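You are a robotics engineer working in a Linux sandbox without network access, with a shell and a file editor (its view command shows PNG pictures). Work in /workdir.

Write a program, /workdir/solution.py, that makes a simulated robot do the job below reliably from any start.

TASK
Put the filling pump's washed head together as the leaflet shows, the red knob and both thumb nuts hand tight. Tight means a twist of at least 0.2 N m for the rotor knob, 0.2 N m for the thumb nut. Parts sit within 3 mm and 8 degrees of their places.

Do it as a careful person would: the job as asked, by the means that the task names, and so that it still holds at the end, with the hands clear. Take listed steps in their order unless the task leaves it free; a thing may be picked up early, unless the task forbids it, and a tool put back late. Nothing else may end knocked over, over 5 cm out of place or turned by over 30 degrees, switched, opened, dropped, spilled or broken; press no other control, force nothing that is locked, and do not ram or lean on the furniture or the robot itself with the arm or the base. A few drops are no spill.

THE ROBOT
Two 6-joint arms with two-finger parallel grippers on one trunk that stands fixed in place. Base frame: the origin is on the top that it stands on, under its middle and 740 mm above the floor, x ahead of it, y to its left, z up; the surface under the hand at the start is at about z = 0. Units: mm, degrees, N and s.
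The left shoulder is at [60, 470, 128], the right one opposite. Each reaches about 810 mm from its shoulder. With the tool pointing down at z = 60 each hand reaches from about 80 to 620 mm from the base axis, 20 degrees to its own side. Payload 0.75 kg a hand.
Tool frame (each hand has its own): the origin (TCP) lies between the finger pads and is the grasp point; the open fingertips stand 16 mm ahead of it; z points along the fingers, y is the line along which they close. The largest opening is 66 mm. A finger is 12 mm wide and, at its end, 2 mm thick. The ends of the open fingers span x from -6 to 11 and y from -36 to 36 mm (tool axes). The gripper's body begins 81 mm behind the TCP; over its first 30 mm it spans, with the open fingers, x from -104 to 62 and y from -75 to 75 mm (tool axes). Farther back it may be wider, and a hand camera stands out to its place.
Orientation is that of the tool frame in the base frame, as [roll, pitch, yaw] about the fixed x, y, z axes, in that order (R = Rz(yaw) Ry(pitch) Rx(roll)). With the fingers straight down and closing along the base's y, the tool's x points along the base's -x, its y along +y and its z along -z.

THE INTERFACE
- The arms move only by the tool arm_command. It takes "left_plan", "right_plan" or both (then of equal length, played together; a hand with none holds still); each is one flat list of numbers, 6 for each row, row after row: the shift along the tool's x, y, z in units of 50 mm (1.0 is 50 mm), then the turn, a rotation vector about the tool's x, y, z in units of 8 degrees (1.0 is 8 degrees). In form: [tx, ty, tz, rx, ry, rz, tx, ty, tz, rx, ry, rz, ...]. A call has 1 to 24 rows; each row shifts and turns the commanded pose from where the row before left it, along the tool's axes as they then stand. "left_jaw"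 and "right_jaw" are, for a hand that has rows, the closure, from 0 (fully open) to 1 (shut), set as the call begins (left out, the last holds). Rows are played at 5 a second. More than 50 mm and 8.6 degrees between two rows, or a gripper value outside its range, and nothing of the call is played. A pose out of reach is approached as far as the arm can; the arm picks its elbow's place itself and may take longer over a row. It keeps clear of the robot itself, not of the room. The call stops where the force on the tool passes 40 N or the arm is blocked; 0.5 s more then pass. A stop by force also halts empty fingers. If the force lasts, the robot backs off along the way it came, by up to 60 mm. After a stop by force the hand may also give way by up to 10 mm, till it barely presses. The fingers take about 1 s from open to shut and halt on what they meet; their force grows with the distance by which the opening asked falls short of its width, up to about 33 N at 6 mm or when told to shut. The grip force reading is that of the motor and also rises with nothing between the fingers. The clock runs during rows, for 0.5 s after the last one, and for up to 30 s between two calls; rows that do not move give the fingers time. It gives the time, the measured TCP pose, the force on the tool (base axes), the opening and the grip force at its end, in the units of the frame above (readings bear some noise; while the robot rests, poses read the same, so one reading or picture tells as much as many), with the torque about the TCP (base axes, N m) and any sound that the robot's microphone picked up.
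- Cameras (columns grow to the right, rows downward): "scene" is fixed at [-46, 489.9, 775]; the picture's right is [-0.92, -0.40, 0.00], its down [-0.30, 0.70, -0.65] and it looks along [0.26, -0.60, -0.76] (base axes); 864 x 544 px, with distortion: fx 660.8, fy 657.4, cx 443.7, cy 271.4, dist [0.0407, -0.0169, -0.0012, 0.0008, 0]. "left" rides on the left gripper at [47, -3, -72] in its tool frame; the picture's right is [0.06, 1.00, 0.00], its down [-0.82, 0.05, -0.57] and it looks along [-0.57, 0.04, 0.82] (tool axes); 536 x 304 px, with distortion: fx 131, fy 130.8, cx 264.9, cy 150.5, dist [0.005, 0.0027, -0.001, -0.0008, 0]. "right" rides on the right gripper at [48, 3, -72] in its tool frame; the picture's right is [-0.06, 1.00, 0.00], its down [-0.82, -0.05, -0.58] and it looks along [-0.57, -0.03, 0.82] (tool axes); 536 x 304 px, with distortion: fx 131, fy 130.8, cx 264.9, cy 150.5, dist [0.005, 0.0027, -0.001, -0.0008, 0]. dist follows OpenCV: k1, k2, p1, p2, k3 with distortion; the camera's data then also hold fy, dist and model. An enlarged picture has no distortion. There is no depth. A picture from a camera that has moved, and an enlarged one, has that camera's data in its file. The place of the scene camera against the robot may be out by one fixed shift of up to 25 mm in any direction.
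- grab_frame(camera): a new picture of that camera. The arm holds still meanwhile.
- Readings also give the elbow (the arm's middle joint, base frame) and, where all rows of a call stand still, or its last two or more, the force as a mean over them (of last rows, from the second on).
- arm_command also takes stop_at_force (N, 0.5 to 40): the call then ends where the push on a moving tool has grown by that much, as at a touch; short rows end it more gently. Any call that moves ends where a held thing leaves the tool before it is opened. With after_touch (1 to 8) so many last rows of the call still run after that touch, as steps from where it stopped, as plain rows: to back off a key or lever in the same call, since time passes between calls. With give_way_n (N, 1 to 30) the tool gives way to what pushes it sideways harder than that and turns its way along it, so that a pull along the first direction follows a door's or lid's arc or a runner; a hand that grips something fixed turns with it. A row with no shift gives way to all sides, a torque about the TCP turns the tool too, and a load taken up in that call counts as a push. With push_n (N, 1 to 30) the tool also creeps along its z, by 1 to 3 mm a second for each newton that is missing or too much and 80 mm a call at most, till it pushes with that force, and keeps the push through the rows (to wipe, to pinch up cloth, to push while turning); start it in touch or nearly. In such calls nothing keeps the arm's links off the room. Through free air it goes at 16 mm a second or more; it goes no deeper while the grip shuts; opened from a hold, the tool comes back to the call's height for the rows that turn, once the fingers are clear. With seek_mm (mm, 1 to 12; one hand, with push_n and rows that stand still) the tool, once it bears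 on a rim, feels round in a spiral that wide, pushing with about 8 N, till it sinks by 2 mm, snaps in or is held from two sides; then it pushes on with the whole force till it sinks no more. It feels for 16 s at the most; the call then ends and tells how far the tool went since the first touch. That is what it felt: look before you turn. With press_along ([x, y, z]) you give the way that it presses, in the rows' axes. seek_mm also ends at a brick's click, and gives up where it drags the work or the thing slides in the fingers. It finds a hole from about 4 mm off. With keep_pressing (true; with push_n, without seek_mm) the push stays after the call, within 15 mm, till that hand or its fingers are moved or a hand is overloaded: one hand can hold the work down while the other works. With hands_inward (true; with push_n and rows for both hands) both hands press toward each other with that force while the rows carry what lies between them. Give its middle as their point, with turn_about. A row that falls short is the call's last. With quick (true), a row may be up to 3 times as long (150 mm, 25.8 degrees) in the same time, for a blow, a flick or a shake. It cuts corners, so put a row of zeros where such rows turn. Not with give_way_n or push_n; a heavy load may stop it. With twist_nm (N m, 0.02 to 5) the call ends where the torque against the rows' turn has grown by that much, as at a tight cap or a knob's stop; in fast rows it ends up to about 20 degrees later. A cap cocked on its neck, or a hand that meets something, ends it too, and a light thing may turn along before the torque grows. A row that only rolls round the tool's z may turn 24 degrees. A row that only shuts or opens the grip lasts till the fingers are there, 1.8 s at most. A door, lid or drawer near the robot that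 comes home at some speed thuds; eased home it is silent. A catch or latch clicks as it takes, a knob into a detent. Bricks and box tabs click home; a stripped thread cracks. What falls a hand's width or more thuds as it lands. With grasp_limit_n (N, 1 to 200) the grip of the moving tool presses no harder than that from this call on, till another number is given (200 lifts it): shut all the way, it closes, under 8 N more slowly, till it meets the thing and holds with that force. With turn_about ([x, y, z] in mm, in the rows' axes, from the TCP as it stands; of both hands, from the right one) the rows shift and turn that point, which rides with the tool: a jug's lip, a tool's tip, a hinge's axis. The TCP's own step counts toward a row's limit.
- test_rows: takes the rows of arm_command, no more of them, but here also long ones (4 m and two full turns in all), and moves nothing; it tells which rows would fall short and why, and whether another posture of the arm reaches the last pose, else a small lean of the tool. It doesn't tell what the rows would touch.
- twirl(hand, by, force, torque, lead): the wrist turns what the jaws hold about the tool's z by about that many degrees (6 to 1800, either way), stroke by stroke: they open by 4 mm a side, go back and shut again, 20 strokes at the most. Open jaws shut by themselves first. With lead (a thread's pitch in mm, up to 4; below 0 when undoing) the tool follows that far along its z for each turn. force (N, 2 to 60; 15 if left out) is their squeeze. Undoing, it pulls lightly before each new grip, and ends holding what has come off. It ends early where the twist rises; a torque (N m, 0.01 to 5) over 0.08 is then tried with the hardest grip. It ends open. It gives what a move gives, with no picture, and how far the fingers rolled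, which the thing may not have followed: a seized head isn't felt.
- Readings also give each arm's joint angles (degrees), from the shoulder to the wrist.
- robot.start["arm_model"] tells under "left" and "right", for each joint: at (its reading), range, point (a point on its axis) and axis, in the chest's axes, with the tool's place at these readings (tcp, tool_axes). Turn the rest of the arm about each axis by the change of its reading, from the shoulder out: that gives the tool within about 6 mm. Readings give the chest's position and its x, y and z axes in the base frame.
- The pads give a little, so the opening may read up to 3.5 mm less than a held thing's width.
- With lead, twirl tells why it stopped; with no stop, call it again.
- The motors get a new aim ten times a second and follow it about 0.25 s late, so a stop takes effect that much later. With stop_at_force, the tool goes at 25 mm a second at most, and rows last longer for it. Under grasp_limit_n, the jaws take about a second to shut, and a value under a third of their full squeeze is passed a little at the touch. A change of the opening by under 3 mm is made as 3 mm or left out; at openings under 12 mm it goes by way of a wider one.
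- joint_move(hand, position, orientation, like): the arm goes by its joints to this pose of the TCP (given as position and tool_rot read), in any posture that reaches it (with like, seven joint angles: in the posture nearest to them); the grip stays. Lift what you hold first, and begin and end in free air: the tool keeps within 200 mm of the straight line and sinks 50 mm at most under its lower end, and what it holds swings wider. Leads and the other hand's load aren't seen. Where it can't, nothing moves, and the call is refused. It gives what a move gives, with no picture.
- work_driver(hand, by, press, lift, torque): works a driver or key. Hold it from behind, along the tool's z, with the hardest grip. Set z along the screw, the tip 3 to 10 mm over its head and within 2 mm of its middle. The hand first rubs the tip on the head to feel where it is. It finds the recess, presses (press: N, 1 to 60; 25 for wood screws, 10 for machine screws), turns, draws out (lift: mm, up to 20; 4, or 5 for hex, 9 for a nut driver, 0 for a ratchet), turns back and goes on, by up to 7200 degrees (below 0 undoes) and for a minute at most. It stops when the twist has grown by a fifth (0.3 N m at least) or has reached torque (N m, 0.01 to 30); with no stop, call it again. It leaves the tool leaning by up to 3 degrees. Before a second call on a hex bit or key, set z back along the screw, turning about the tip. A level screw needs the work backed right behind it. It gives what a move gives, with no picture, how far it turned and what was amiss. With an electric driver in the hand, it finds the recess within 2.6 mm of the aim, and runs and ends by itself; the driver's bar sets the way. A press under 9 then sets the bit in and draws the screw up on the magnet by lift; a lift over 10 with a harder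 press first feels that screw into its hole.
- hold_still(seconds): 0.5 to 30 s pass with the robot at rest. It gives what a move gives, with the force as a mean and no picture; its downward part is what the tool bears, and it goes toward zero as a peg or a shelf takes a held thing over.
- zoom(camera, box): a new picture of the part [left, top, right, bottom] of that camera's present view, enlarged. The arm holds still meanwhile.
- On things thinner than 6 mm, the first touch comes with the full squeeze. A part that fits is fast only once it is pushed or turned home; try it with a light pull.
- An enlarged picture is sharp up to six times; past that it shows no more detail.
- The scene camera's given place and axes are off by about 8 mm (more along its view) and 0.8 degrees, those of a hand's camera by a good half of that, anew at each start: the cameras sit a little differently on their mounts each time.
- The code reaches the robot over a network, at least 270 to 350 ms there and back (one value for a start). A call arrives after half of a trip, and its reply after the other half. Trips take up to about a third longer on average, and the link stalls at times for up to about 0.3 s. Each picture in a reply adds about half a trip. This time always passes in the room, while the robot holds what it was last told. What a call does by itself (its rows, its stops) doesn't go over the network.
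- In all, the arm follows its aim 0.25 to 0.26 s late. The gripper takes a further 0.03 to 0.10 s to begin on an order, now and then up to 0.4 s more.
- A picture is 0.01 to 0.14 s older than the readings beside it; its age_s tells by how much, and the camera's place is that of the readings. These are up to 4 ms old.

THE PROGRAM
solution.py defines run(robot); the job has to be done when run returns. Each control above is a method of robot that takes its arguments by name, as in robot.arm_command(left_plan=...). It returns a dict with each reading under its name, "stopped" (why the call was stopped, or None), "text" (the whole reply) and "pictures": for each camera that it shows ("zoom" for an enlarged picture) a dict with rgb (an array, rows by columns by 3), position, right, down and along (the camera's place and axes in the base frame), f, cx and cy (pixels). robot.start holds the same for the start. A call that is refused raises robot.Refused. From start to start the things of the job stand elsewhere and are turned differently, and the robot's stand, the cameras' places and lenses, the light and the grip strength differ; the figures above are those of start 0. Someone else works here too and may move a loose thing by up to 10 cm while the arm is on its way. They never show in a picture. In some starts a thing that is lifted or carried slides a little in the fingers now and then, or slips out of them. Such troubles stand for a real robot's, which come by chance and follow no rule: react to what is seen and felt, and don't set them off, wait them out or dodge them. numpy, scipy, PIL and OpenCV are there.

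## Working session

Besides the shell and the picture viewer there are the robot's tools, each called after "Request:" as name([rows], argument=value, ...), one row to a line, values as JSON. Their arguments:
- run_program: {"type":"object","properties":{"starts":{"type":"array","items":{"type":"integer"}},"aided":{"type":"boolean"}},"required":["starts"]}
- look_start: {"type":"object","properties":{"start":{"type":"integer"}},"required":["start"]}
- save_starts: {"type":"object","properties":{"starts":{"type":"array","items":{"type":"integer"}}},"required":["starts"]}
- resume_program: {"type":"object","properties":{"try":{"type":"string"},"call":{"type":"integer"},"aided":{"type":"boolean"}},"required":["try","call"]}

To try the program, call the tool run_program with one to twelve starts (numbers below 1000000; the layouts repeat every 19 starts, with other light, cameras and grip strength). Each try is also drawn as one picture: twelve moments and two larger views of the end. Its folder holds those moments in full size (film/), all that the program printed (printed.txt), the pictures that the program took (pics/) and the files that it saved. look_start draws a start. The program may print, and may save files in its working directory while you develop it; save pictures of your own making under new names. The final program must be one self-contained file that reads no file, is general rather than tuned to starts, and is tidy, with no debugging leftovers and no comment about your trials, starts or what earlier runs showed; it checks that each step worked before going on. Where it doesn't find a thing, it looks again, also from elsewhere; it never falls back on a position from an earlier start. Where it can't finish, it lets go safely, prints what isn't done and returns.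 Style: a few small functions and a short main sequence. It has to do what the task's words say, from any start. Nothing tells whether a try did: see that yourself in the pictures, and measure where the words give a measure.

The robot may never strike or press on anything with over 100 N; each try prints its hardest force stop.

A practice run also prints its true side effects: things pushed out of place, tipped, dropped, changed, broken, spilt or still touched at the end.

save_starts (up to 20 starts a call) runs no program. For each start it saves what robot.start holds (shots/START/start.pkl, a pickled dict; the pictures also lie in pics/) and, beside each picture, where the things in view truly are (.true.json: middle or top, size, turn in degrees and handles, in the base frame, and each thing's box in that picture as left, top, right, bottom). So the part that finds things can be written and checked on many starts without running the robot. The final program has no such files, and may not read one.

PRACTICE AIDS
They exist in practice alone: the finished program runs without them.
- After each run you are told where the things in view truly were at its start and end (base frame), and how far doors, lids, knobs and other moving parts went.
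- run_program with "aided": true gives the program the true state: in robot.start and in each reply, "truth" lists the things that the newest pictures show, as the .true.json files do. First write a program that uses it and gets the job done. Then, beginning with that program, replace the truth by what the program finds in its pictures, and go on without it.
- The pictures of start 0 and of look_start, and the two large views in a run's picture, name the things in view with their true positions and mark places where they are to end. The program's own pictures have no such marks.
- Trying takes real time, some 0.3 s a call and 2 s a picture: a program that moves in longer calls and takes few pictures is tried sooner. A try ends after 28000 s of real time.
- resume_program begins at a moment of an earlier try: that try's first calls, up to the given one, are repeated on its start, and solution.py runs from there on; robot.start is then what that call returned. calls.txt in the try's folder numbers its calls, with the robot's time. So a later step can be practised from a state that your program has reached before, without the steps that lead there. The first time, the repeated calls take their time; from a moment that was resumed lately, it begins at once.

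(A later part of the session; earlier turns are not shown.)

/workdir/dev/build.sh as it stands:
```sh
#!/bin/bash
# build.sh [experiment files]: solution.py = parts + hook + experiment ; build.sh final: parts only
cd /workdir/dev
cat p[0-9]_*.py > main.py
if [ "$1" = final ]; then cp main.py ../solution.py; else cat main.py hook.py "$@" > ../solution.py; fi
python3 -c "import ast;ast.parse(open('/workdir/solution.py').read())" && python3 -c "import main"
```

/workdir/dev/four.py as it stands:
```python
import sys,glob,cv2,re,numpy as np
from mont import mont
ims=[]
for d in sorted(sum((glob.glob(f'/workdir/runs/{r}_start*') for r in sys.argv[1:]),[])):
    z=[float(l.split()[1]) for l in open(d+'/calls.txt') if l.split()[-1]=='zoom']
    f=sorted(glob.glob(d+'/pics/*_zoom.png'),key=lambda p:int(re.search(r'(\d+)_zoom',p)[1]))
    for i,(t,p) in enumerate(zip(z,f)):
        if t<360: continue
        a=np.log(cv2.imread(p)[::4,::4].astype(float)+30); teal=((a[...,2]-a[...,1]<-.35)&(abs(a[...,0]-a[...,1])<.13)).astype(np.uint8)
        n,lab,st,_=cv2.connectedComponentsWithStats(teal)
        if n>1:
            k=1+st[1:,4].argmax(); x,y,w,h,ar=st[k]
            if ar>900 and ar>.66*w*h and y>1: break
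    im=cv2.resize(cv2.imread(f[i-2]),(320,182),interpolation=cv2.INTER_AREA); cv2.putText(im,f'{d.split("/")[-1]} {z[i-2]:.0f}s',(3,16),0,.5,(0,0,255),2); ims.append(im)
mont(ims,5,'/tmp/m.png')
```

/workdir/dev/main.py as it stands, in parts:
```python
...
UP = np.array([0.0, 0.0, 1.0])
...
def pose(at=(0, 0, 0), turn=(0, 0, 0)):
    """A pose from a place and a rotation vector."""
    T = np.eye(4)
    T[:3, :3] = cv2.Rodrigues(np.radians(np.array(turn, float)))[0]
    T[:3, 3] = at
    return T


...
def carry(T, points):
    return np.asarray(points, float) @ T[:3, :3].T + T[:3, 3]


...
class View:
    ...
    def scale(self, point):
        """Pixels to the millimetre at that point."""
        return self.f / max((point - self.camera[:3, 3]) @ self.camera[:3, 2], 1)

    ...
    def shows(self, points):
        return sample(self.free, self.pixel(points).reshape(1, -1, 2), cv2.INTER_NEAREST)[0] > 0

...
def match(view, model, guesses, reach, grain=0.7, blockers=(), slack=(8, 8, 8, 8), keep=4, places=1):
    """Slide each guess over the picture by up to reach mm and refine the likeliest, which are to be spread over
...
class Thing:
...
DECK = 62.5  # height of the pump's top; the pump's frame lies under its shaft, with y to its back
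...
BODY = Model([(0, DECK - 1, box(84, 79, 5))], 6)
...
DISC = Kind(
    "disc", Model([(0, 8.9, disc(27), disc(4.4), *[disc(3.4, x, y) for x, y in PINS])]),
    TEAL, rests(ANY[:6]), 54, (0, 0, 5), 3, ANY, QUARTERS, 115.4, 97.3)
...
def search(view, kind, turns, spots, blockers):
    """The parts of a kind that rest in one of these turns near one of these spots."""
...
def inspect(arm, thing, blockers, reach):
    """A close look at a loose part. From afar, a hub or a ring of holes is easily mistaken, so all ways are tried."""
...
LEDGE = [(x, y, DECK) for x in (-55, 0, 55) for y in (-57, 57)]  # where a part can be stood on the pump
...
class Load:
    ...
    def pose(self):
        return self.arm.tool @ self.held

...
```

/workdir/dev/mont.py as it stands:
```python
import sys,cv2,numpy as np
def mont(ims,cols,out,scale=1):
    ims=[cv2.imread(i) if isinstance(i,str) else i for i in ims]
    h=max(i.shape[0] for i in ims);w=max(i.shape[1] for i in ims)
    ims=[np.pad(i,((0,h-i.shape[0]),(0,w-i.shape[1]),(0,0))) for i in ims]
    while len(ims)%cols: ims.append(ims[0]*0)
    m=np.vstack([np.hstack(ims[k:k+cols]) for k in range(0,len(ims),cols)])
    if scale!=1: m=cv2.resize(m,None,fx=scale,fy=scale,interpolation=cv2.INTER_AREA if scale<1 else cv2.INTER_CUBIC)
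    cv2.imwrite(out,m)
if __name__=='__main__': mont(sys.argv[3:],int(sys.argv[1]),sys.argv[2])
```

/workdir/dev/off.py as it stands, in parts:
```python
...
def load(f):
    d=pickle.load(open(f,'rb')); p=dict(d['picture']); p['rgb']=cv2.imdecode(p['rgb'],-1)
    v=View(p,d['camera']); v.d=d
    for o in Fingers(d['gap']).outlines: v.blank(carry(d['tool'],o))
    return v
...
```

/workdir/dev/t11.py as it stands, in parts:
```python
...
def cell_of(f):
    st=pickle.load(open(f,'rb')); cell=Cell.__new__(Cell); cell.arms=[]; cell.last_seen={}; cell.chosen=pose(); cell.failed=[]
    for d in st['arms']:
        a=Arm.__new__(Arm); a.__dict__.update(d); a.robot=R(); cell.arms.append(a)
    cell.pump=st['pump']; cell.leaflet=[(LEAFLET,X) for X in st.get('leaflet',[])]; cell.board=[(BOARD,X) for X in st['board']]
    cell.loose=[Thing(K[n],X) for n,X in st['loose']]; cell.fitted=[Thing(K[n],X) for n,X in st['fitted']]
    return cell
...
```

```bash
cd /workdir/runs; for s in 104 106 107 112 115 111; do echo "-- $s"; grep -v -E "(arm_command|zoom|test_rows|joint_move) *$" 040_start$s/calls.txt | cut -c1-170 | grep -v -i "torque\|twist" | head -6; done
```

```text
-- 104
-- 106
-- 107
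-- 112
-- 115
-- 111
```

```bash
cd /workdir/dev; cat > t18.py <<'EOF'
import re,sys
from t11 import *
class A:
    def __init__(s,v): s.v=v
    def look(s,*a): return s.v
for d in sorted(glob.glob('/workdir/runs/041_start*')):
    L=[l for l in open(d+'/log.txt').read().split('\n') if not l.startswith('  #')]
    cell=cell_of(d+'/ck_4.pkl'); i0=[i for i,l in enumerate(L) if 'CHECKPOINT 4' in l][0]
    n0=int(next(re.match(r'\s+v(\d+)',l)[1] for l in L[i0:] if re.match(r'\s+v(\d+)',l))); out=[]
    n1=max(int(f[-7:-4]) for f in glob.glob(d+'/v*.pkl'))
    for n in range(n0-1,n1+1):
        v=load(f'{d}/v{n:03}.pkl'); t=Thing(DISC,cell.pump@pose(UP*66.5))
        if v.shows(t.points).mean()<.8: continue
        if v.scale(t.middle)<2.2:
            f=search(v,DISC,DISC.rests,carry(cell.pump,LEDGE+[(-45,0,DECK),(45,0,DECK),(30,10,91),(-30,10,91)]),[(BODY,cell.pump)]); out.append('s%.2f'%max([x.score for x in f],default=0))
        else: out.append('i%.2f'%inspect(A(v),t,[],8).score)
    print(d[-8:],*out,flush=True)
EOF
timeout 250 python3 t18.py
```

```text
start100 s0.36 i0.36 s0.42 i0.40 i0.40 i0.42
start103 s0.31 i0.40 i0.37 i0.40
start104 s0.41 i0.42 s0.37 i0.36 i0.35 i0.37 i0.36 i0.32
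start113 s0.32 i0.41 i0.43 i0.36 i0.36
start129 s0.46 s0.00 i0.38 i0.39 s0.00 i0.33 i0.44 i0.43 i0.45
_start96 s0.00 i0.43 i0.38 i0.36 i0.42
```

```bash
cd /workdir/dev; ./build.sh final; mkdir -p bak42; cp p[0-9]_*.py bak42/; cd ..; grep -c "development hook" solution.py; awk 'length>120' solution.py; wc -l solution.py
```

```text
0
1419 solution.py
```

Request:
run_program(starts=[114,116,117,118,120,122,124,131,134,138,148,151])

```text
start 114: the program ran to its end; ended at 1293 s after 902 calls; force stops 0; side effects: none; picture: runs/042_start114/film.png
truly, at the start (base frame, mm): filling pump middle [224.0, -56.0, 62.0], turned -94.0 degrees; pump rotor middle [340.0, 197.0, 24.0], turned 84.0 degrees; pump roller middle [100.0, 205.0, 8.0], turned 92.0 degrees; pump roller middle [211.0, 192.0, 16.0], turned -113.0 degrees; pump roller middle [102.0, 125.0, 8.0], turned 98.0 degrees; pump roller middle [135.0, 90.0, 16.0], turned -170.0 degrees; rotor disc middle [332.0, 88.0, 10.0], turned 81.0 degrees; tube track middle [305.0, -282.0, 29.0], turned 176.0 degrees; pump cover middle [118.0, -265.0, 18.0], turned 144.0 degrees; rotor knob middle [211.0, 123.0, 16.0], turned -180.0 degrees; thumb nut middle [208.0, 269.0, 8.0], turned 119.0 degrees; thumb nut middle [265.0, 132.0, 13.0], turned 81.0 degrees; teal t-shirt middle [493.0, 377.0, 44.0], its own corners (two of the hem, then the upper outer ends) [[587.0, 386.0, 4.0], [483.0, 358.0, 2.0], [574.0, 506.0, 12.0], [562.0, 318.0, 1.0]], the middle of its top edge [383.0, 410.0, 5.0], 12% lying open; rotor parts board middle [225.0, 165.0, 8.0], turned -90.0 degrees; green t-shirt middle [481.0, -494.0, 46.0], its own corners (two of the hem, then the upper outer ends) [[383.0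, -451.0, 2.0], [415.0, -470.0, 1.0], [385.0, -534.0, 30.0], [385.0, -519.0, 4.0]], the middle of its top edge [540.0, -515.0, 79.0], 12% lying open; track parts board middle [235.0, -265.0, 3.0], turned -90.0 degrees
truly, at the end (base frame, mm): filling pump middle [224.0, -56.0, 62.0], turned -94.0 degrees; pump rotor middle [224.0, -56.0, 84.0], turned -4.0 degrees; pump roller middle [205.0, -54.0, 86.0], turned 64.0 degrees; rotor disc middle [223.0, -55.0, 101.0], turned -4.0 degrees; tube track middle [253.0, -58.0, 85.0], turned -94.0 degrees; pump cover middle [230.0, -56.0, 120.0], turned -94.0 degrees; rotor knob middle [224.0, -56.0, 116.0], turned -22.0 degrees; thumb nut middle [226.0, -106.0, 120.0], turned -78.0 degrees; thumb nut middle [234.0, -6.0, 120.0], turned -175.0 degrees; teal t-shirt middle [493.0, 377.0, 44.0], its own corners (two of the hem, then the upper outer ends) [[587.0, 386.0, 4.0], [483.0, 358.0, 2.0], [574.0, 506.0, 12.0], [562.0, 318.0, 1.0]], the middle of its top edge [383.0, 410.0, 5.0], 12% lying open; track parts board middle [235.0, -265.0, 3.0], turned -90.0 degrees; green t-shirt middle [481.0, -494.0, 46.0], its own corners (two of the hem, then the upper outer ends) [[383.0, -451.0, 2.0], [415.0, -470.0, 1.0], [385.0, -534.0, 30.0], [385.0, -519.0, 4.0]], the middle of its top edge [540.0, -515.0, 79.0], 12% lying open; rotor parts board middle [225.0, 165.0, 8.0], turned -90.0 degrees; filling pump leaflet middle [521.0, -120.0, 133.0], turned -92.0 degrees

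start 116: the program ran to its end; ended at 1324 s after 918 calls; force stops 0; side effects: none; picture: runs/042_start116/film.png
truly, at the start (base frame, mm): filling pump middle [221.0, -60.0, 62.0], turned -86.0 degrees; pump rotor middle [323.0, 237.0, 26.0], turned -58.0 degrees; pump roller middle [141.0, 207.0, 16.0], turned 170.0 degrees; pump roller middle [126.0, 98.0, 16.0], turned 170.0 degrees; pump roller middle [108.0, 268.0, 8.0], turned 52.0 degrees; pump roller middle [179.0, 259.0, 16.0], turned -124.0 degrees; rotor disc middle [237.0, 110.0, 11.0], turned -96.0 degrees; tube track middle [304.0, -265.0, 29.0], turned -90.0 degrees; pump cover middle [141.0, -323.0, 19.0], turned 138.0 degrees; rotor knob middle [231.0, 290.0, 12.0], turned -175.0 degrees; thumb nut middle [186.0, 186.0, 13.0], turned -70.0 degrees; thumb nut middle [170.0, 118.0, 13.0], turned 141.0 degrees; rotor parts board middle [225.0, 165.0, 8.0], turned -90.0 degrees; green t-shirt middle [481.0, -494.0, 46.0], its own corners (two of the hem, then the upper outer ends) [[383.0, -451.0, 2.0], [415.0, -470.0, 1.0], [385.0, -534.0, 30.0], [385.0, -519.0, 4.0]], the middle of its top edge [540.0, -515.0, 79.0], 12% lying open; filling pump leaflet middle [498.0, 14.0, 133.0], turned -91.0 degrees; teal t-shirt middle [493.0, 377.0, 44.0], its own corners (two of the hem, then the upper outer ends) [[587.0, 386.0, 4.0], [483.0, 358.0, 2.0], [574.0, 506.0, 12.0], [562.0, 318.0, 1.0]], the middle of its top edge [383.0, 410.0, 5.0], 12% lying open
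truly, at the end (base frame, mm): filling pump middle [221.0, -60.0, 62.0], turned -86.0 degrees; pump rotor middle [221.0, -59.0, 84.0], turned -86.0 degrees; pump roller middle [202.0, -60.0, 86.0], turned 55.0 degrees; pump roller middle [239.0, -58.0, 86.0], turned 168.0 degrees; rotor disc middle [221.0, -59.0, 101.0], turned -86.0 degrees; tube track middle [250.0, -58.0, 85.0], turned -86.0 degrees; pump cover middle [227.0, -59.0, 120.0], turned -86.0 degrees; rotor knob middle [221.0, -60.0, 116.0], turned 156.0 degrees; thumb nut middle [230.0, -109.0, 120.0], turned -28.0 degrees; thumb nut middle [224.0, -9.0, 120.0], turned 12.0 degrees; teal t-shirt middle [493.0, 377.0, 44.0], its own corners (two of the hem, then the upper outer ends) [[587.0, 386.0, 4.0], [483.0, 358.0, 2.0], [574.0, 506.0, 12.0], [562.0, 318.0, 1.0]], the middle of its top edge [383.0, 410.0, 5.0], 12% lying open; track parts board middle [235.0, -265.0, 3.0], turned -90.0 degrees; green t-shirt middle [481.0, -494.0, 46.0], its own corners (two of the hem, then the upper outer ends) [[383.0, -451.0, 2.0], [415.0, -470.0, 1.0], [385.0, -534.0, 30.0], [385.0, -519.0, 4.0]], the middle of its top edge [540.0, -515.0, 79.0], 12% lying open; rotor parts board middle [225.0, 165.0, 8.0], turned -90.0 degrees; filling pump leaflet middle [498.0, 14.0, 133.0], turned -91.0 degrees
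trying again: the roller isn't where it was

start 117: the program ran to its end; ended at 1187 s after 826 calls; force stops 0; side effects: none; picture: runs/042_start117/film.png
truly, at the start (base frame, mm): filling pump middle [230.0, -52.0, 62.0], turned -94.0 degrees; pump rotor middle [273.0, 255.0, 26.0], turned 83.0 degrees; pump roller middle [135.0, 247.0, 16.0], turned -14.0 degrees; pump roller middle [199.0, 226.0, 16.0], turned 123.0 degrees; pump roller middle [165.0, 142.0, 16.0], turned -90.0 degrees; pump roller middle [127.0, 138.0, 16.0], turned -169.0 degrees; rotor disc middle [335.0, 153.0, 10.0], turned -113.0 degrees; tube track middle [298.0, -361.0, 29.0], turned -60.0 degrees; pump cover middle [162.0, -218.0, 19.0], turned -4.0 degrees; rotor knob middle [159.0, 79.0, 16.0], turned 140.0 degrees; thumb nut middle [217.0, 165.0, 13.0], turned -90.0 degrees; thumb nut middle [214.0, 93.0, 13.0], turned 85.0 degrees; rotor parts board middle [225.0, 165.0, 8.0], turned -90.0 degrees; teal t-shirt middle [493.0, 377.0, 44.0], its own corners (two of the hem, then the upper outer ends) [[587.0, 386.0, 4.0], [483.0, 358.0, 2.0], [574.0, 506.0, 12.0], [562.0, 318.0, 1.0]], the middle of its top edge [383.0, 410.0, 5.0], 12% lying open; green t-shirt middle [481.0, -494.0, 46.0], its own corners (two of the hem, then the upper outer ends) [[383.0, -451.0, 2.0], [415.0, -470.0, 1.0], [385.0, -534.0, 30.0], [385.0, -519.0, 4.0]], the middle of its top edge [540.0, -515.0, 79.0], 12% lying open; filling pump leaflet middle [496.0, 24.0, 133.0], turned -92.0 degrees
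truly, at the end (base frame, mm): filling pump middle [230.0, -52.0, 62.0], turned -94.0 degrees; pump rotor middle [229.0, -52.0, 84.0], turned 87.0 degrees; pump roller middle [247.0, -52.0, 86.0], turned -111.0 degrees; rotor disc middle [229.0, -52.0, 101.0], turned 87.0 degrees; tube track middle [259.0, -53.0, 85.0], turned -94.0 degrees; pump cover middle [235.0, -52.0, 120.0], turned -94.0 degrees; rotor knob middle [230.0, -52.0, 116.0], turned 21.0 degrees; thumb nut middle [233.0, -102.0, 120.0], turned 28.0 degrees; thumb nut middle [239.0, -2.0, 120.0], turned -34.0 degrees; teal t-shirt middle [493.0, 377.0, 44.0], its own corners (two of the hem, then the upper outer ends) [[587.0, 386.0, 4.0], [483.0, 358.0, 2.0], [574.0, 506.0, 12.0], [562.0, 318.0, 1.0]], the middle of its top edge [383.0, 410.0, 5.0], 12% lying open; green t-shirt middle [481.0, -494.0, 46.0], its own corners (two of the hem, then the upper outer ends) [[383.0, -451.0, 2.0], [415.0, -470.0, 1.0], [385.0, -534.0, 30.0], [385.0, -519.0, 4.0]], the middle of its top edge [540.0, -515.0, 79.0], 12% lying open; track parts board middle [235.0, -265.0, 3.0], turned -90.0 degrees; rotor parts board middle [225.0, 166.0, 8.0], turned -90.0 degrees; filling pump leaflet middle [496.0, 24.0, 133.0], turned -92.0 degrees

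start 118: the program ran to its end; ended at 1323 s after 964 calls; force stops 0; side effects: none; picture: runs/042_start118/film.png
truly, at the start (base frame, mm): filling pump middle [225.0, -50.0, 62.0], turned -90.0 degrees; pump rotor middle [130.0, 262.0, 25.0], turned -141.0 degrees; pump roller middle [216.0, 116.0, 16.0], turned 52.0 degrees; pump roller middle [349.0, 213.0, 8.0], turned 89.0 degrees; pump roller middle [204.0, 54.0, 8.0], turned 176.0 degrees; pump roller middle [165.0, 98.0, 16.0], turned -90.0 degrees; rotor disc middle [280.0, 120.0, 11.0], turned -110.0 degrees; tube track middle [304.0, -280.0, 29.0], turned 92.0 degrees; pump cover middle [158.0, -260.0, 19.0], turned 55.0 degrees; rotor knob middle [217.0, 225.0, 16.0], turned -90.0 degrees; thumb nut middle [112.0, 160.0, 10.0], turned 116.0 degrees; thumb nut middle [112.0, 107.0, 10.0], turned 154.0 degrees; filling pump leaflet middle [518.0, -13.0, 133.0], turned -92.0 degrees; rotor parts board middle [225.0, 165.0, 8.0], turned -90.0 degrees; track parts board middle [240.0, -267.0, 3.0], turned -82.0 degrees; teal t-shirt middle [493.0, 378.0, 44.0], its own corners (two of the hem, then the upper outer ends) [[587.0, 386.0, 4.0], [482.0, 359.0, 2.0], [573.0, 507.0, 12.0], [562.0, 318.0, 1.0]], the middle of its top edge [383.0, 410.0, 5.0], 12% lying open
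truly, at the end (base frame, mm): filling pump middle [225.0, -50.0, 62.0], turned -90.0 degrees; pump rotor middle [225.0, -50.0, 84.0], turned -1.0 degrees; pump roller middle [243.0, -50.0, 86.0], turned -171.0 degrees; pump roller middle [207.0, -50.0, 86.0], turned -98.0 degrees; pump roller middle [225.0, -32.0, 86.0], turned -99.0 degrees; pump roller middle [225.0, -68.0, 86.0], turned -89.0 degrees; rotor disc middle [225.0, -51.0, 101.0], turned 89.0 degrees; tube track middle [254.0, -50.0, 85.0], turned -90.0 degrees; pump cover middle [230.0, -50.0, 120.0], turned -89.0 degrees; rotor knob middle [225.0, -50.0, 116.0], turned 51.0 degrees; thumb nut middle [231.0, -100.0, 120.0], turned 165.0 degrees; thumb nut middle [231.0, 0.0, 120.0], turned -15.0 degrees; teal t-shirt middle [493.0, 378.0, 44.0], its own corners (two of the hem, then the upper outer ends) [[587.0, 386.0, 4.0], [482.0, 359.0, 2.0], [573.0, 507.0, 12.0], [562.0, 318.0, 1.0]], the middle of its top edge [383.0, 410.0, 5.0], 12% lying open; track parts board middle [240.0, -267.0, 3.0], turned -82.0 degrees; green t-shirt middle [482.0, -494.0, 46.0], its own corners (two of the hem, then the upper outer ends) [[383.0, -451.0, 2.0], [415.0, -469.0, 1.0], [385.0, -533.0, 30.0], [385.0, -519.0, 4.0]], the middle of its top edge [540.0, -515.0, 79.0], 12% lying open; rotor parts board middle [226.0, 164.0, 8.0], turned -90.0 degrees

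start 120: the program ran to its end; ended at 1249 s after 869 calls; force stops 0; side effects: none; picture: runs/042_start120/film.png
truly, at the start (base frame, mm): filling pump middle [225.0, 0.0, 62.0], turned -90.0 degrees; pump rotor middle [315.0, 303.0, 26.0], turned -53.0 degrees; pump roller middle [327.0, 226.0, 16.0], turned 126.0 degrees; pump roller middle [126.0, 247.0, 16.0], turned -90.0 degrees; pump roller middle [135.0, 320.0, 10.0], turned -180.0 degrees; pump roller middle [246.0, 254.0, 16.0], turned 46.0 degrees; rotor disc middle [297.0, 135.0, 11.0], turned 58.0 degrees; tube track middle [292.0, -166.0, 29.0], turned 98.0 degrees; pump cover middle [120.0, -204.0, 19.0], turned 90.0 degrees; rotor knob middle [93.0, 213.0, 12.0], turned 79.0 degrees; thumb nut middle [169.0, 266.0, 13.0], turned -43.0 degrees; thumb nut middle [193.0, 144.0, 13.0], turned -173.0 degrees; teal t-shirt middle [493.0, 427.0, 44.0], its own corners (two of the hem, then the upper outer ends) [[587.0, 436.0, 4.0], [483.0, 408.0, 2.0], [574.0, 556.0, 12.0], [562.0, 368.0, 1.0]], the middle of its top edge [383.0, 460.0, 5.0], 12% lying open; green t-shirt middle [481.0, -444.0, 46.0], its own corners (two of the hem, then the upper outer ends) [[383.0, -401.0, 2.0], [415.0, -420.0, 1.0], [385.0, -484.0, 30.0], [385.0, -469.0, 4.0]], the middle of its top edge [540.0, -465.0, 79.0], 12% lying open; rotor parts board middle [225.0, 215.0, 8.0], turned -90.0 degrees; track parts board middle [235.0, -215.0, 3.0], turned -90.0 degrees
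truly, at the end (base frame, mm): filling pump middle [225.0, 0.0, 62.0], turned -90.0 degrees; pump rotor middle [225.0, 0.0, 84.0], turned -1.0 degrees; pump roller middle [225.0, 19.0, 86.0], turned 80.0 degrees; pump roller middle [207.0, 1.0, 86.0], turned 60.0 degrees; pump roller middle [225.0, -18.0, 86.0], turned -71.0 degrees; rotor disc middle [226.0, 1.0, 101.0], turned -91.0 degrees; tube track middle [254.0, -1.0, 85.0], turned -91.0 degrees; pump cover middle [230.0, -1.0, 120.0], turned -91.0 degrees; rotor knob middle [225.0, 0.0, 116.0], turned -20.0 degrees; thumb nut middle [231.0, 50.0, 120.0], turned 144.0 degrees; thumb nut middle [231.0, -50.0, 120.0], turned -173.0 degrees; teal t-shirt middle [493.0, 427.0, 44.0], its own corners (two of the hem, then the upper outer ends) [[587.0, 436.0, 4.0], [483.0, 408.0, 2.0], [574.0, 556.0, 12.0], [562.0, 368.0, 1.0]], the middle of its top edge [383.0, 460.0, 5.0], 12% lying open; green t-shirt middle [481.0, -444.0, 46.0], its own corners (two of the hem, then the upper outer ends) [[383.0, -401.0, 2.0], [415.0, -420.0, 1.0], [385.0, -484.0, 30.0], [385.0, -469.0, 4.0]], the middle of its top edge [540.0, -465.0, 79.0], 12% lying open; track parts board middle [235.0, -215.0, 3.0], turned -90.0 degrees; rotor parts board middle [227.0, 212.0, 8.0], turned -89.0 degrees; filling pump leaflet middle [496.0, -91.0, 133.0], turned -95.0 degrees
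trying again: stopped in row 3 (left hand): the held thing left the tool; the commanded pose is now the measured one

start 122: the program ran to its end; ended at 1219 s after 752 calls; force stops 0; side effects: none; picture: runs/042_start122/film.png
truly, at the start (base frame, mm): filling pump middle [340.0, 4.0, 62.0], turned -6.0 degrees; pump rotor middle [404.0, 291.0, 26.0], turned -10.0 degrees; pump roller middle [261.0, 126.0, 16.0], turned 33.0 degrees; pump roller middle [257.0, 291.0, 16.0], turned 141.0 degrees; pump roller middle [368.0, 230.0, 16.0], turned -106.0 degrees; pump roller middle [221.0, 149.0, 16.0], turned -164.0 degrees; rotor disc middle [380.0, 170.0, 11.0], turned -110.0 degrees; tube track middle [404.0, -215.0, 29.0], turned -90.0 degrees; pump cover middle [253.0, -258.0, 19.0], turned 176.0 degrees; rotor knob middle [254.0, 227.0, 16.0], turned 77.0 degrees; thumb nut middle [316.0, 228.0, 13.0], turned 95.0 degrees; thumb nut middle [303.0, 151.0, 13.0], turned -149.0 degrees; teal t-shirt middle [593.0, 427.0, 44.0], its own corners (two of the hem, then the upper outer ends) [[687.0, 436.0, 4.0], [583.0, 408.0, 2.0], [674.0, 556.0, 12.0], [662.0, 368.0, 1.0]], the middle of its top edge [483.0, 460.0, 5.0], 12% lying open; rotor parts board middle [325.0, 215.0, 8.0], turned -90.0 degrees; green t-shirt middle [581.0, -444.0, 46.0], its own corners (two of the hem, then the upper outer ends) [[483.0, -401.0, 2.0], [515.0, -420.0, 1.0], [485.0, -484.0, 30.0], [485.0, -469.0, 4.0]], the middle of its top edge [640.0, -465.0, 79.0], 12% lying open; track parts board middle [335.0, -215.0, 3.0], turned -90.0 degrees
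truly, at the end (base frame, mm): filling pump middle [340.0, 4.0, 62.0], turned -6.0 degrees; pump rotor middle [340.0, 5.0, 84.0], turned -6.0 degrees; pump roller middle [359.0, 3.0, 86.0], turned -69.0 degrees; pump roller middle [339.0, -14.0, 86.0], turned -158.0 degrees; rotor disc middle [340.0, 5.0, 101.0], turned 174.0 degrees; tube track middle [343.0, 33.0, 85.0], turned -6.0 degrees; pump cover middle [340.0, 9.0, 120.0], turned -6.0 degrees; rotor knob middle [340.0, 4.0, 116.0], turned 152.0 degrees; thumb nut middle [390.0, 5.0, 120.0], turned 129.0 degrees; thumb nut middle [291.0, 16.0, 120.0], turned 131.0 degrees; rotor parts board middle [320.0, 217.0, 8.0], turned -89.0 degrees; track parts board middle [335.0, -215.0, 3.0], turned -90.0 degrees; teal t-shirt middle [593.0, 427.0, 44.0], its own corners (two of the hem, then the upper outer ends) [[687.0, 436.0, 4.0], [583.0, 408.0, 2.0], [674.0, 556.0, 12.0], [662.0, 368.0, 1.0]], the middle of its top edge [483.0, 460.0, 5.0], 12% lying open; green t-shirt middle [581.0, -444.0, 46.0], its own corners (two of the hem, then the upper outer ends) [[483.0, -401.0, 2.0], [515.0, -420.0, 1.0], [485.0, -484.0, 30.0], [485.0, -469.0, 4.0]], the middle of its top edge [640.0, -465.0, 79.0], 12% lying open

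start 124: the program ran to its end; ended at 1272 s after 839 calls; force stops 0; side effects: none; picture: runs/042_start124/film.png
truly, at the start (base frame, mm): filling pump middle [275.0, -50.0, 62.0], turned -90.0 degrees; pump rotor middle [330.0, 210.0, 26.0], turned -78.0 degrees; pump roller middle [373.0, 268.0, 10.0], turned -159.0 degrees; pump roller middle [265.0, 125.0, 16.0], turned -132.0 degrees; pump roller middle [210.0, 278.0, 8.0], turned 10.0 degrees; pump roller middle [304.0, 51.0, 8.0], turned 178.0 degrees; rotor disc middle [375.0, 80.0, 11.0], turned -99.0 degrees; tube track middle [365.0, -228.0, 29.0], turned 77.0 degrees; pump cover middle [210.0, -293.0, 19.0], turned 137.0 degrees; rotor knob middle [267.0, 225.0, 16.0], turned -90.0 degrees; thumb nut middle [171.0, 188.0, 13.0], turned 144.0 degrees; thumb nut middle [251.0, 168.0, 13.0], turned 99.0 degrees; teal t-shirt middle [543.0, 378.0, 44.0], its own corners (two of the hem, then the upper outer ends) [[637.0, 386.0, 4.0], [532.0, 359.0, 2.0], [623.0, 507.0, 12.0], [612.0, 318.0, 1.0]], the middle of its top edge [433.0, 410.0, 5.0], 12% lying open; rotor parts board middle [275.0, 165.0, 8.0], turned -90.0 degrees; filling pump leaflet middle [556.0, 23.0, 133.0], turned -90.0 degrees; track parts board middle [287.0, -267.0, 3.0], turned -93.0 degrees
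truly, at the end (base frame, mm): filling pump middle [275.0, -50.0, 62.0], turned -90.0 degrees; pump rotor middle [275.0, -50.0, 84.0], turned 179.0 degrees; pump roller middle [276.0, -32.0, 86.0], turned 33.0 degrees; pump roller middle [275.0, -68.0, 86.0], turned -105.0 degrees; pump roller middle [257.0, -49.0, 86.0], turned -54.0 degrees; pump roller middle [294.0, -51.0, 86.0], turned -160.0 degrees; rotor disc middle [276.0, -51.0, 101.0], turned -91.0 degrees; tube track middle [304.0, -50.0, 85.0], turned -90.0 degrees; pump cover middle [280.0, -51.0, 120.0], turned -90.0 degrees; rotor knob middle [275.0, -50.0, 116.0], turned -71.0 degrees; thumb nut middle [281.0, -100.0, 120.0], turned -86.0 degrees; thumb nut middle [281.0, 0.0, 120.0], turned -115.0 degrees; track parts board middle [287.0, -267.0, 3.0], turned -93.0 degrees; teal t-shirt middle [543.0, 378.0, 44.0], its own corners (two of the hem, then the upper outer ends) [[637.0, 386.0, 4.0], [532.0, 359.0, 2.0], [623.0, 507.0, 12.0], [612.0, 318.0, 1.0]], the middle of its top edge [433.0, 410.0, 5.0], 12% lying open; green t-shirt middle [532.0, -494.0, 46.0], its own corners (two of the hem, then the upper outer ends) [[433.0, -451.0, 2.0], [465.0, -469.0, 1.0], [435.0, -533.0, 30.0], [435.0, -519.0, 4.0]], the middle of its top edge [590.0, -515.0, 79.0], 12% lying open; rotor parts board middle [276.0, 164.0, 8.0], turned -90.0 degrees

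start 131: the program ran to its end; ended at 1273 s after 830 calls; force stops 0; side effects: none; picture: runs/042_start131/film.png
truly, at the start (base frame, mm): filling pump middle [352.0, -51.0, 62.0], turned 167.0 degrees; pump rotor middle [394.0, 216.0, 26.0], turned -145.0 degrees; pump roller middle [205.0, 185.0, 8.0], turned 91.0 degrees; pump roller middle [210.0, 133.0, 10.0], turned -91.0 degrees; pump roller middle [265.0, 143.0, 16.0], turned -90.0 degrees; pump roller middle [214.0, 270.0, 10.0], turned 100.0 degrees; rotor disc middle [380.0, 120.0, 11.0], turned -110.0 degrees; tube track middle [398.0, -283.0, 29.0], turned 58.0 degrees; pump cover middle [269.0, -317.0, 19.0], turned -86.0 degrees; rotor knob middle [295.0, 225.0, 16.0], turned 111.0 degrees; thumb nut middle [317.0, 165.0, 13.0], turned -90.0 degrees; thumb nut middle [295.0, 100.0, 13.0], turned 20.0 degrees; rotor parts board middle [325.0, 165.0, 8.0], turned -90.0 degrees; track parts board middle [335.0, -261.0, 3.0], turned -90.0 degrees; filling pump leaflet middle [592.0, -47.0, 133.0], turned -89.0 degrees; teal t-shirt middle [593.0, 378.0, 44.0], its own corners (two of the hem, then the upper outer ends) [[687.0, 386.0, 4.0], [582.0, 359.0, 2.0], [673.0, 507.0, 12.0], [662.0, 318.0, 1.0]], the middle of its top edge [483.0, 410.0, 5.0], 12% lying open
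truly, at the end (base frame, mm): filling pump middle [352.0, -51.0, 62.0], turned 167.0 degrees; pump rotor middle [352.0, -51.0, 84.0], turned 77.0 degrees; pump roller middle [334.0, -46.0, 86.0], turned 172.0 degrees; pump roller middle [356.0, -33.0, 86.0], turned 1.0 degrees; pump roller middle [347.0, -68.0, 86.0], turned -86.0 degrees; pump roller middle [370.0, -54.0, 86.0], turned -92.0 degrees; rotor disc middle [352.0, -51.0, 101.0], turned -13.0 degrees; tube track middle [345.0, -80.0, 85.0], turned 167.0 degrees; pump cover middle [351.0, -56.0, 120.0], turned 167.0 degrees; rotor knob middle [352.0, -51.0, 116.0], turned -133.0 degrees; thumb nut middle [302.0, -46.0, 120.0], turned -140.0 degrees; thumb nut middle [399.0, -68.0, 120.0], turned -31.0 degrees; track parts board middle [335.0, -261.0, 3.0], turned -90.0 degrees; rotor parts board middle [323.0, 165.0, 8.0], turned -90.0 degrees; teal t-shirt middle [593.0, 378.0, 44.0], its own corners (two of the hem, then the upper outer ends) [[687.0, 386.0, 4.0], [582.0, 359.0, 2.0], [673.0, 507.0, 12.0], [662.0, 318.0, 1.0]], the middle of its top edge [483.0, 410.0, 5.0], 12% lying open; green t-shirt middle [582.0, -494.0, 46.0], its own corners (two of the hem, then the upper outer ends) [[483.0, -451.0, 2.0], [515.0, -469.0, 1.0], [485.0, -533.0, 30.0], [485.0, -519.0, 4.0]], the middle of its top edge [640.0, -515.0, 79.0], 12% lying open

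start 134: the program ran to its end; ended at 1253 s after 1006 calls; force stops 0; side effects: none; picture: runs/042_start134/film.png
truly, at the start (base frame, mm): filling pump middle [171.0, 41.0, 62.0], turned 98.0 degrees; pump rotor middle [280.0, 310.0, 26.0], turned -78.0 degrees; pump roller middle [111.0, 366.0, 10.0], turned -24.0 degrees; pump roller middle [172.0, 262.0, 16.0], turned 81.0 degrees; pump roller middle [98.0, 272.0, 8.0], turned 106.0 degrees; pump roller middle [173.0, 350.0, 16.0], turned 96.0 degrees; rotor disc middle [263.0, 205.0, 11.0], turned 179.0 degrees; tube track middle [304.0, -165.0, 29.0], turned -90.0 degrees; pump cover middle [190.0, -138.0, 19.0], turned -74.0 degrees; rotor knob middle [217.0, 325.0, 16.0], turned -90.0 degrees; thumb nut middle [217.0, 265.0, 13.0], turned -90.0 degrees; thumb nut middle [124.0, 319.0, 13.0], turned 176.0 degrees; teal t-shirt middle [493.0, 477.0, 44.0], its own corners (two of the hem, then the upper outer ends) [[587.0, 486.0, 4.0], [483.0, 458.0, 2.0], [574.0, 606.0, 12.0], [562.0, 418.0, 1.0]], the middle of its top edge [383.0, 510.0, 5.0], 12% lying open; green t-shirt middle [481.0, -394.0, 46.0], its own corners (two of the hem, then the upper outer ends) [[383.0, -351.0, 2.0], [415.0, -370.0, 1.0], [385.0, -434.0, 30.0], [385.0, -419.0, 4.0]], the middle of its top edge [540.0, -415.0, 79.0], 12% lying open; rotor parts board middle [225.0, 265.0, 8.0], turned -90.0 degrees; track parts board middle [235.0, -165.0, 3.0], turned -90.0 degrees
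truly, at the end (base frame, mm): filling pump middle [171.0, 41.0, 62.0], turned 98.0 degrees; pump rotor middle [171.0, 41.0, 84.0], turned -82.0 degrees; rotor disc middle [170.0, 41.0, 101.0], turned 97.0 degrees; tube track middle [143.0, 37.0, 85.0], turned 98.0 degrees; pump cover middle [167.0, 40.0, 120.0], turned 98.0 degrees; rotor knob middle [171.0, 41.0, 116.0], turned 49.0 degrees; thumb nut middle [158.0, 90.0, 120.0], turned -70.0 degrees; thumb nut middle [172.0, -9.0, 120.0], turned -112.0 degrees; green t-shirt middle [481.0, -394.0, 46.0], its own corners (two of the hem, then the upper outer ends) [[383.0, -351.0, 2.0], [415.0, -370.0, 1.0], [385.0, -434.0, 30.0], [385.0, -419.0, 4.0]], the middle of its top edge [540.0, -415.0, 79.0], 12% lying open; rotor parts board middle [225.0, 265.0, 8.0], turned -90.0 degrees; teal t-shirt middle [493.0, 477.0, 44.0], its own corners (two of the hem, then the upper outer ends) [[587.0, 486.0, 4.0], [483.0, 458.0, 2.0], [574.0, 606.0, 12.0], [562.0, 418.0, 1.0]], the middle of its top edge [383.0, 510.0, 5.0], 12% lying open; track parts board middle [235.0, -165.0, 3.0], turned -90.0 degrees; filling pump leaflet middle [495.0, -51.0, 133.0], turned -88.0 degrees
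trying again: the rotor isn't where it was

start 138: the program ran to its end; ended at 1329 s after 902 calls; force stops 0; side effects: none; picture: runs/042_start138/film.png
truly, at the start (base frame, mm): filling pump middle [225.0, -50.0, 62.0], turned -90.0 degrees; pump rotor middle [280.0, 210.0, 26.0], turned -78.0 degrees; pump roller middle [220.0, 55.0, 8.0], turned 5.0 degrees; pump roller middle [99.0, 102.0, 8.0], turned 93.0 degrees; pump roller middle [107.0, 122.0, 8.0], turned 128.0 degrees; pump roller middle [164.0, 257.0, 16.0], turned -11.0 degrees; rotor disc middle [329.0, 119.0, 11.0], turned 167.0 degrees; tube track middle [289.0, -228.0, 29.0], turned 76.0 degrees; pump cover middle [143.0, -267.0, 19.0], turned 57.0 degrees; rotor knob middle [206.0, 197.0, 16.0], turned 32.0 degrees; thumb nut middle [113.0, 201.0, 10.0], turned 82.0 degrees; thumb nut middle [217.0, 105.0, 13.0], turned -90.0 degrees; filling pump leaflet middle [492.0, -118.0, 133.0], turned -91.0 degrees; rotor parts board middle [225.0, 165.0, 8.0], turned -90.0 degrees; track parts board middle [235.0, -265.0, 3.0], turned -90.0 degrees; teal t-shirt middle [493.0, 377.0, 44.0], its own corners (two of the hem, then the upper outer ends) [[587.0, 386.0, 4.0], [483.0, 358.0, 2.0], [574.0, 506.0, 12.0], [562.0, 318.0, 1.0]], the middle of its top edge [383.0, 410.0, 5.0], 12% lying open
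truly, at the end (base frame, mm): filling pump middle [225.0, -50.0, 62.0], turned -90.0 degrees; pump rotor middle [225.0, -50.0, 84.0], turned -90.0 degrees; pump roller middle [225.0, -31.0, 86.0], turned -112.0 degrees; pump roller middle [243.0, -50.0, 86.0], turned 66.0 degrees; rotor disc middle [225.0, -50.0, 101.0], turned -90.0 degrees; tube track middle [254.0, -49.0, 85.0], turned -90.0 degrees; pump cover middle [231.0, -51.0, 120.0], turned -90.0 degrees; rotor knob middle [225.0, -50.0, 116.0], turned 54.0 degrees; thumb nut middle [231.0, -100.0, 120.0], turned 152.0 degrees; thumb nut middle [231.0, 0.0, 120.0], turned -124.0 degrees; teal t-shirt middle [493.0, 377.0, 44.0], its own corners (two of the hem, then the upper outer ends) [[587.0, 386.0, 4.0], [483.0, 358.0, 2.0], [574.0, 506.0, 12.0], [562.0, 318.0, 1.0]], the middle of its top edge [383.0, 410.0, 5.0], 12% lying open; track parts board middle [235.0, -265.0, 3.0], turned -90.0 degrees; green t-shirt middle [481.0, -494.0, 46.0], its own corners (two of the hem, then the upper outer ends) [[383.0, -451.0, 2.0], [415.0, -470.0, 1.0], [385.0, -534.0, 30.0], [385.0, -519.0, 4.0]], the middle of its top edge [540.0, -515.0, 79.0], 12% lying open; rotor parts board middle [225.0, 164.0, 8.0], turned -90.0 degrees; filling pump leaflet middle [492.0, -118.0, 133.0], turned -91.0 degrees
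trying again: the roller isn't where it was

start 148: the program ran to its end; ended at 1321 s after 991 calls; force stops 0; side effects: none; picture: runs/042_start148/film.png
truly, at the start (base frame, mm): filling pump middle [189.0, -55.0, 62.0], turned 98.0 degrees; pump rotor middle [334.0, 228.0, 25.0], turned -78.0 degrees; pump roller middle [150.0, 189.0, 16.0], turned -87.0 degrees; pump roller middle [234.0, 278.0, 8.0], turned 171.0 degrees; pump roller middle [248.0, 195.0, 16.0], turned 133.0 degrees; pump roller middle [141.0, 109.0, 16.0], turned 35.0 degrees; rotor disc middle [332.0, 123.0, 10.0], turned -115.0 degrees; tube track middle [315.0, -251.0, 29.0], turned 79.0 degrees; pump cover middle [133.0, -281.0, 19.0], turned 97.0 degrees; rotor knob middle [205.0, 199.0, 16.0], turned -57.0 degrees; thumb nut middle [115.0, 246.0, 11.0], turned -169.0 degrees; thumb nut middle [168.0, 253.0, 13.0], turned -140.0 degrees; rotor parts board middle [225.0, 165.0, 8.0], turned -90.0 degrees; teal t-shirt middle [493.0, 377.0, 44.0], its own corners (two of the hem, then the upper outer ends) [[587.0, 386.0, 4.0], [483.0, 358.0, 2.0], [574.0, 506.0, 12.0], [562.0, 318.0, 1.0]], the middle of its top edge [383.0, 410.0, 5.0], 12% lying open; green t-shirt middle [481.0, -494.0, 46.0], its own corners (two of the hem, then the upper outer ends) [[383.0, -451.0, 2.0], [415.0, -470.0, 1.0], [385.0, -534.0, 30.0], [385.0, -519.0, 4.0]], the middle of its top edge [540.0, -515.0, 79.0], 12% lying open; track parts board middle [235.0, -265.0, 3.0], turned -90.0 degrees
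truly, at the end (base frame, mm): filling pump middle [189.0, -55.0, 62.0], turned 98.0 degrees; pump rotor middle [189.0, -55.0, 84.0], turned -171.0 degrees; pump roller middle [207.0, -53.0, 86.0], turned -20.0 degrees; pump roller middle [192.0, -73.0, 86.0], turned -62.0 degrees; pump roller middle [171.0, -58.0, 86.0], turned -18.0 degrees; rotor disc middle [189.0, -56.0, 101.0], turned -172.0 degrees; tube track middle [160.0, -60.0, 85.0], turned 98.0 degrees; pump cover middle [184.0, -55.0, 120.0], turned 97.0 degrees; rotor knob middle [189.0, -55.0, 116.0], turned 113.0 degrees; thumb nut middle [190.0, -105.0, 120.0], turned -115.0 degrees; thumb nut middle [176.0, -6.0, 120.0], turned -13.0 degrees; teal t-shirt middle [493.0, 377.0, 44.0], its own corners (two of the hem, then the upper outer ends) [[587.0, 386.0, 4.0], [483.0, 358.0, 2.0], [574.0, 506.0, 12.0], [562.0, 318.0, 1.0]], the middle of its top edge [383.0, 410.0, 5.0], 12% lying open; track parts board middle [235.0, -265.0, 3.0], turned -90.0 degrees; green t-shirt middle [481.0, -494.0, 46.0], its own corners (two of the hem, then the upper outer ends) [[383.0, -451.0, 2.0], [415.0, -470.0, 1.0], [385.0, -534.0, 30.0], [385.0, -519.0, 4.0]], the middle of its top edge [540.0, -515.0, 79.0], 12% lying open; rotor parts board middle [225.0, 165.0, 8.0], turned -90.0 degrees; filling pump leaflet middle [524.0, -95.0, 133.0], turned -91.0 degrees
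trying again: stopped in row 3 (left hand): the held thing left the tool; the commanded pose is now the measured one
trying again: the roller isn't where it was
trying again: stopped in row 3 (right hand): the held thing left the tool; the commanded pose is now the measured one

start 151: the program ran to its end; ended at 1277 s after 928 calls; force stops 0; side effects: none; picture: runs/042_start151/film.png
truly, at the start (base frame, mm): filling pump middle [183.0, 2.0, 62.0], turned -173.0 degrees; pump rotor middle [280.0, 260.0, 26.0], turned -78.0 degrees; pump roller middle [165.0, 282.0, 16.0], turned -90.0 degrees; pump roller middle [142.0, 139.0, 16.0], turned -97.0 degrees; pump roller middle [174.0, 204.0, 16.0], turned 166.0 degrees; pump roller middle [126.0, 221.0, 16.0], turned -44.0 degrees; rotor disc middle [296.0, 170.0, 11.0], turned 79.0 degrees; tube track middle [304.0, -204.0, 29.0], turned -90.0 degrees; pump cover middle [163.0, -288.0, 19.0], turned 146.0 degrees; rotor knob middle [125.0, 332.0, 12.0], turned -161.0 degrees; thumb nut middle [217.0, 215.0, 13.0], turned -90.0 degrees; thumb nut middle [184.0, 151.0, 13.0], turned -122.0 degrees; teal t-shirt middle [493.0, 427.0, 44.0], its own corners (two of the hem, then the upper outer ends) [[587.0, 436.0, 4.0], [483.0, 408.0, 2.0], [574.0, 556.0, 12.0], [562.0, 368.0, 1.0]], the middle of its top edge [383.0, 460.0, 5.0], 12% lying open; green t-shirt middle [481.0, -444.0, 46.0], its own corners (two of the hem, then the upper outer ends) [[383.0, -401.0, 2.0], [415.0, -420.0, 1.0], [385.0, -484.0, 30.0], [385.0, -469.0, 4.0]], the middle of its top edge [540.0, -465.0, 79.0], 12% lying open; rotor parts board middle [225.0, 215.0, 8.0], turned -90.0 degrees; track parts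 board middle [235.0, -204.0, 3.0], turned -90.0 degrees
truly, at the end (base frame, mm): filling pump middle [183.0, 2.0, 62.0], turned -173.0 degrees; pump rotor middle [183.0, 2.0, 84.0], turned -82.0 degrees; pump roller middle [181.0, 20.0, 86.0], turned 126.0 degrees; pump roller middle [201.0, 5.0, 86.0], turned -97.0 degrees; rotor disc middle [183.0, 2.0, 101.0], turned 97.0 degrees; tube track middle [187.0, -26.0, 85.0], turned -173.0 degrees; pump cover middle [184.0, -3.0, 120.0], turned -173.0 degrees; rotor knob middle [183.0, 2.0, 116.0], turned 145.0 degrees; thumb nut middle [134.0, -10.0, 120.0], turned -150.0 degrees; thumb nut middle [233.0, 3.0, 120.0], turned -90.0 degrees; teal t-shirt middle [493.0, 427.0, 44.0], its own corners (two of the hem, then the upper outer ends) [[587.0, 436.0, 4.0], [483.0, 408.0, 2.0], [574.0, 556.0, 12.0], [562.0, 368.0, 1.0]], the middle of its top edge [383.0, 460.0, 5.0], 12% lying open; green t-shirt middle [481.0, -444.0, 46.0], its own corners (two of the hem, then the upper outer ends) [[383.0, -401.0, 2.0], [415.0, -420.0, 1.0], [385.0, -484.0, 30.0], [385.0, -469.0, 4.0]], the middle of its top edge [540.0, -465.0, 79.0], 12% lying open; rotor parts board middle [224.0, 216.0, 8.0], turned -90.0 degrees; track parts board middle [235.0, -204.0, 3.0], turned -90.0 degrees; filling pump leaflet middle [501.0, 48.0, 133.0], turned -86.0 degrees
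trying again: the rotor isn't where it was
```

```bash
cd /workdir/dev; python3 four.py 042; cmp /workdir/solution.py bak42/solution.py 2>&1; ls bak42; ls ../runs | grep 042
```

```text
cmp: bak42/solution.py: No such file or directory
p1_geo.py
p2_arm.py
p3_parts.py
p4_find.py
p5_search.py
p6_plan.py
p7_cell.py
p8_work.py
042_start114
042_start116
042_start117
042_start118
042_start120
042_start122
042_start124
042_start131
042_start134
042_start138
042_start148
042_start151
```

View /tmp/m.png

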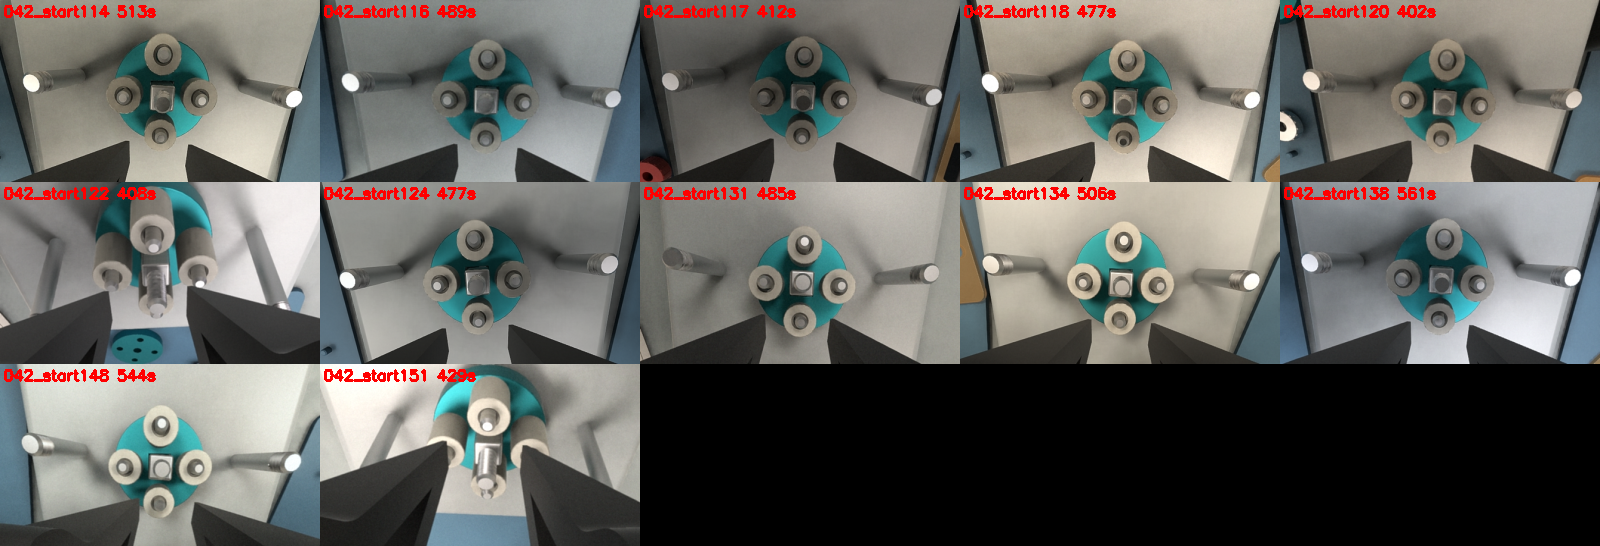

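```bash
cd /workdir; for s in 120 148; do echo == $s; cat runs/042_start$s/printed.txt; ls runs/042_start$s; done; wc -l solution.py; python3 -c "import ast;ast.parse(open('solution.py').read())"; grep -n "open(\|truth\|imwrite\|pickle" solution.py
```

```text
== 120
trying again: stopped in row 3 (left hand): the held thing left the tool; the commanded pose is now the measured one
calls.txt
film
film.png
pics
printed.txt
solution.py
== 148
trying again: stopped in row 3 (left hand): the held thing left the tool; the commanded pose is now the measured one
trying again: the roller isn't where it was
trying again: stopped in row 3 (right hand): the held thing left the tool; the commanded pose is now the measured one
calls.txt
film
film.png
pics
printed.txt
solution.py
1419 solution.py
```

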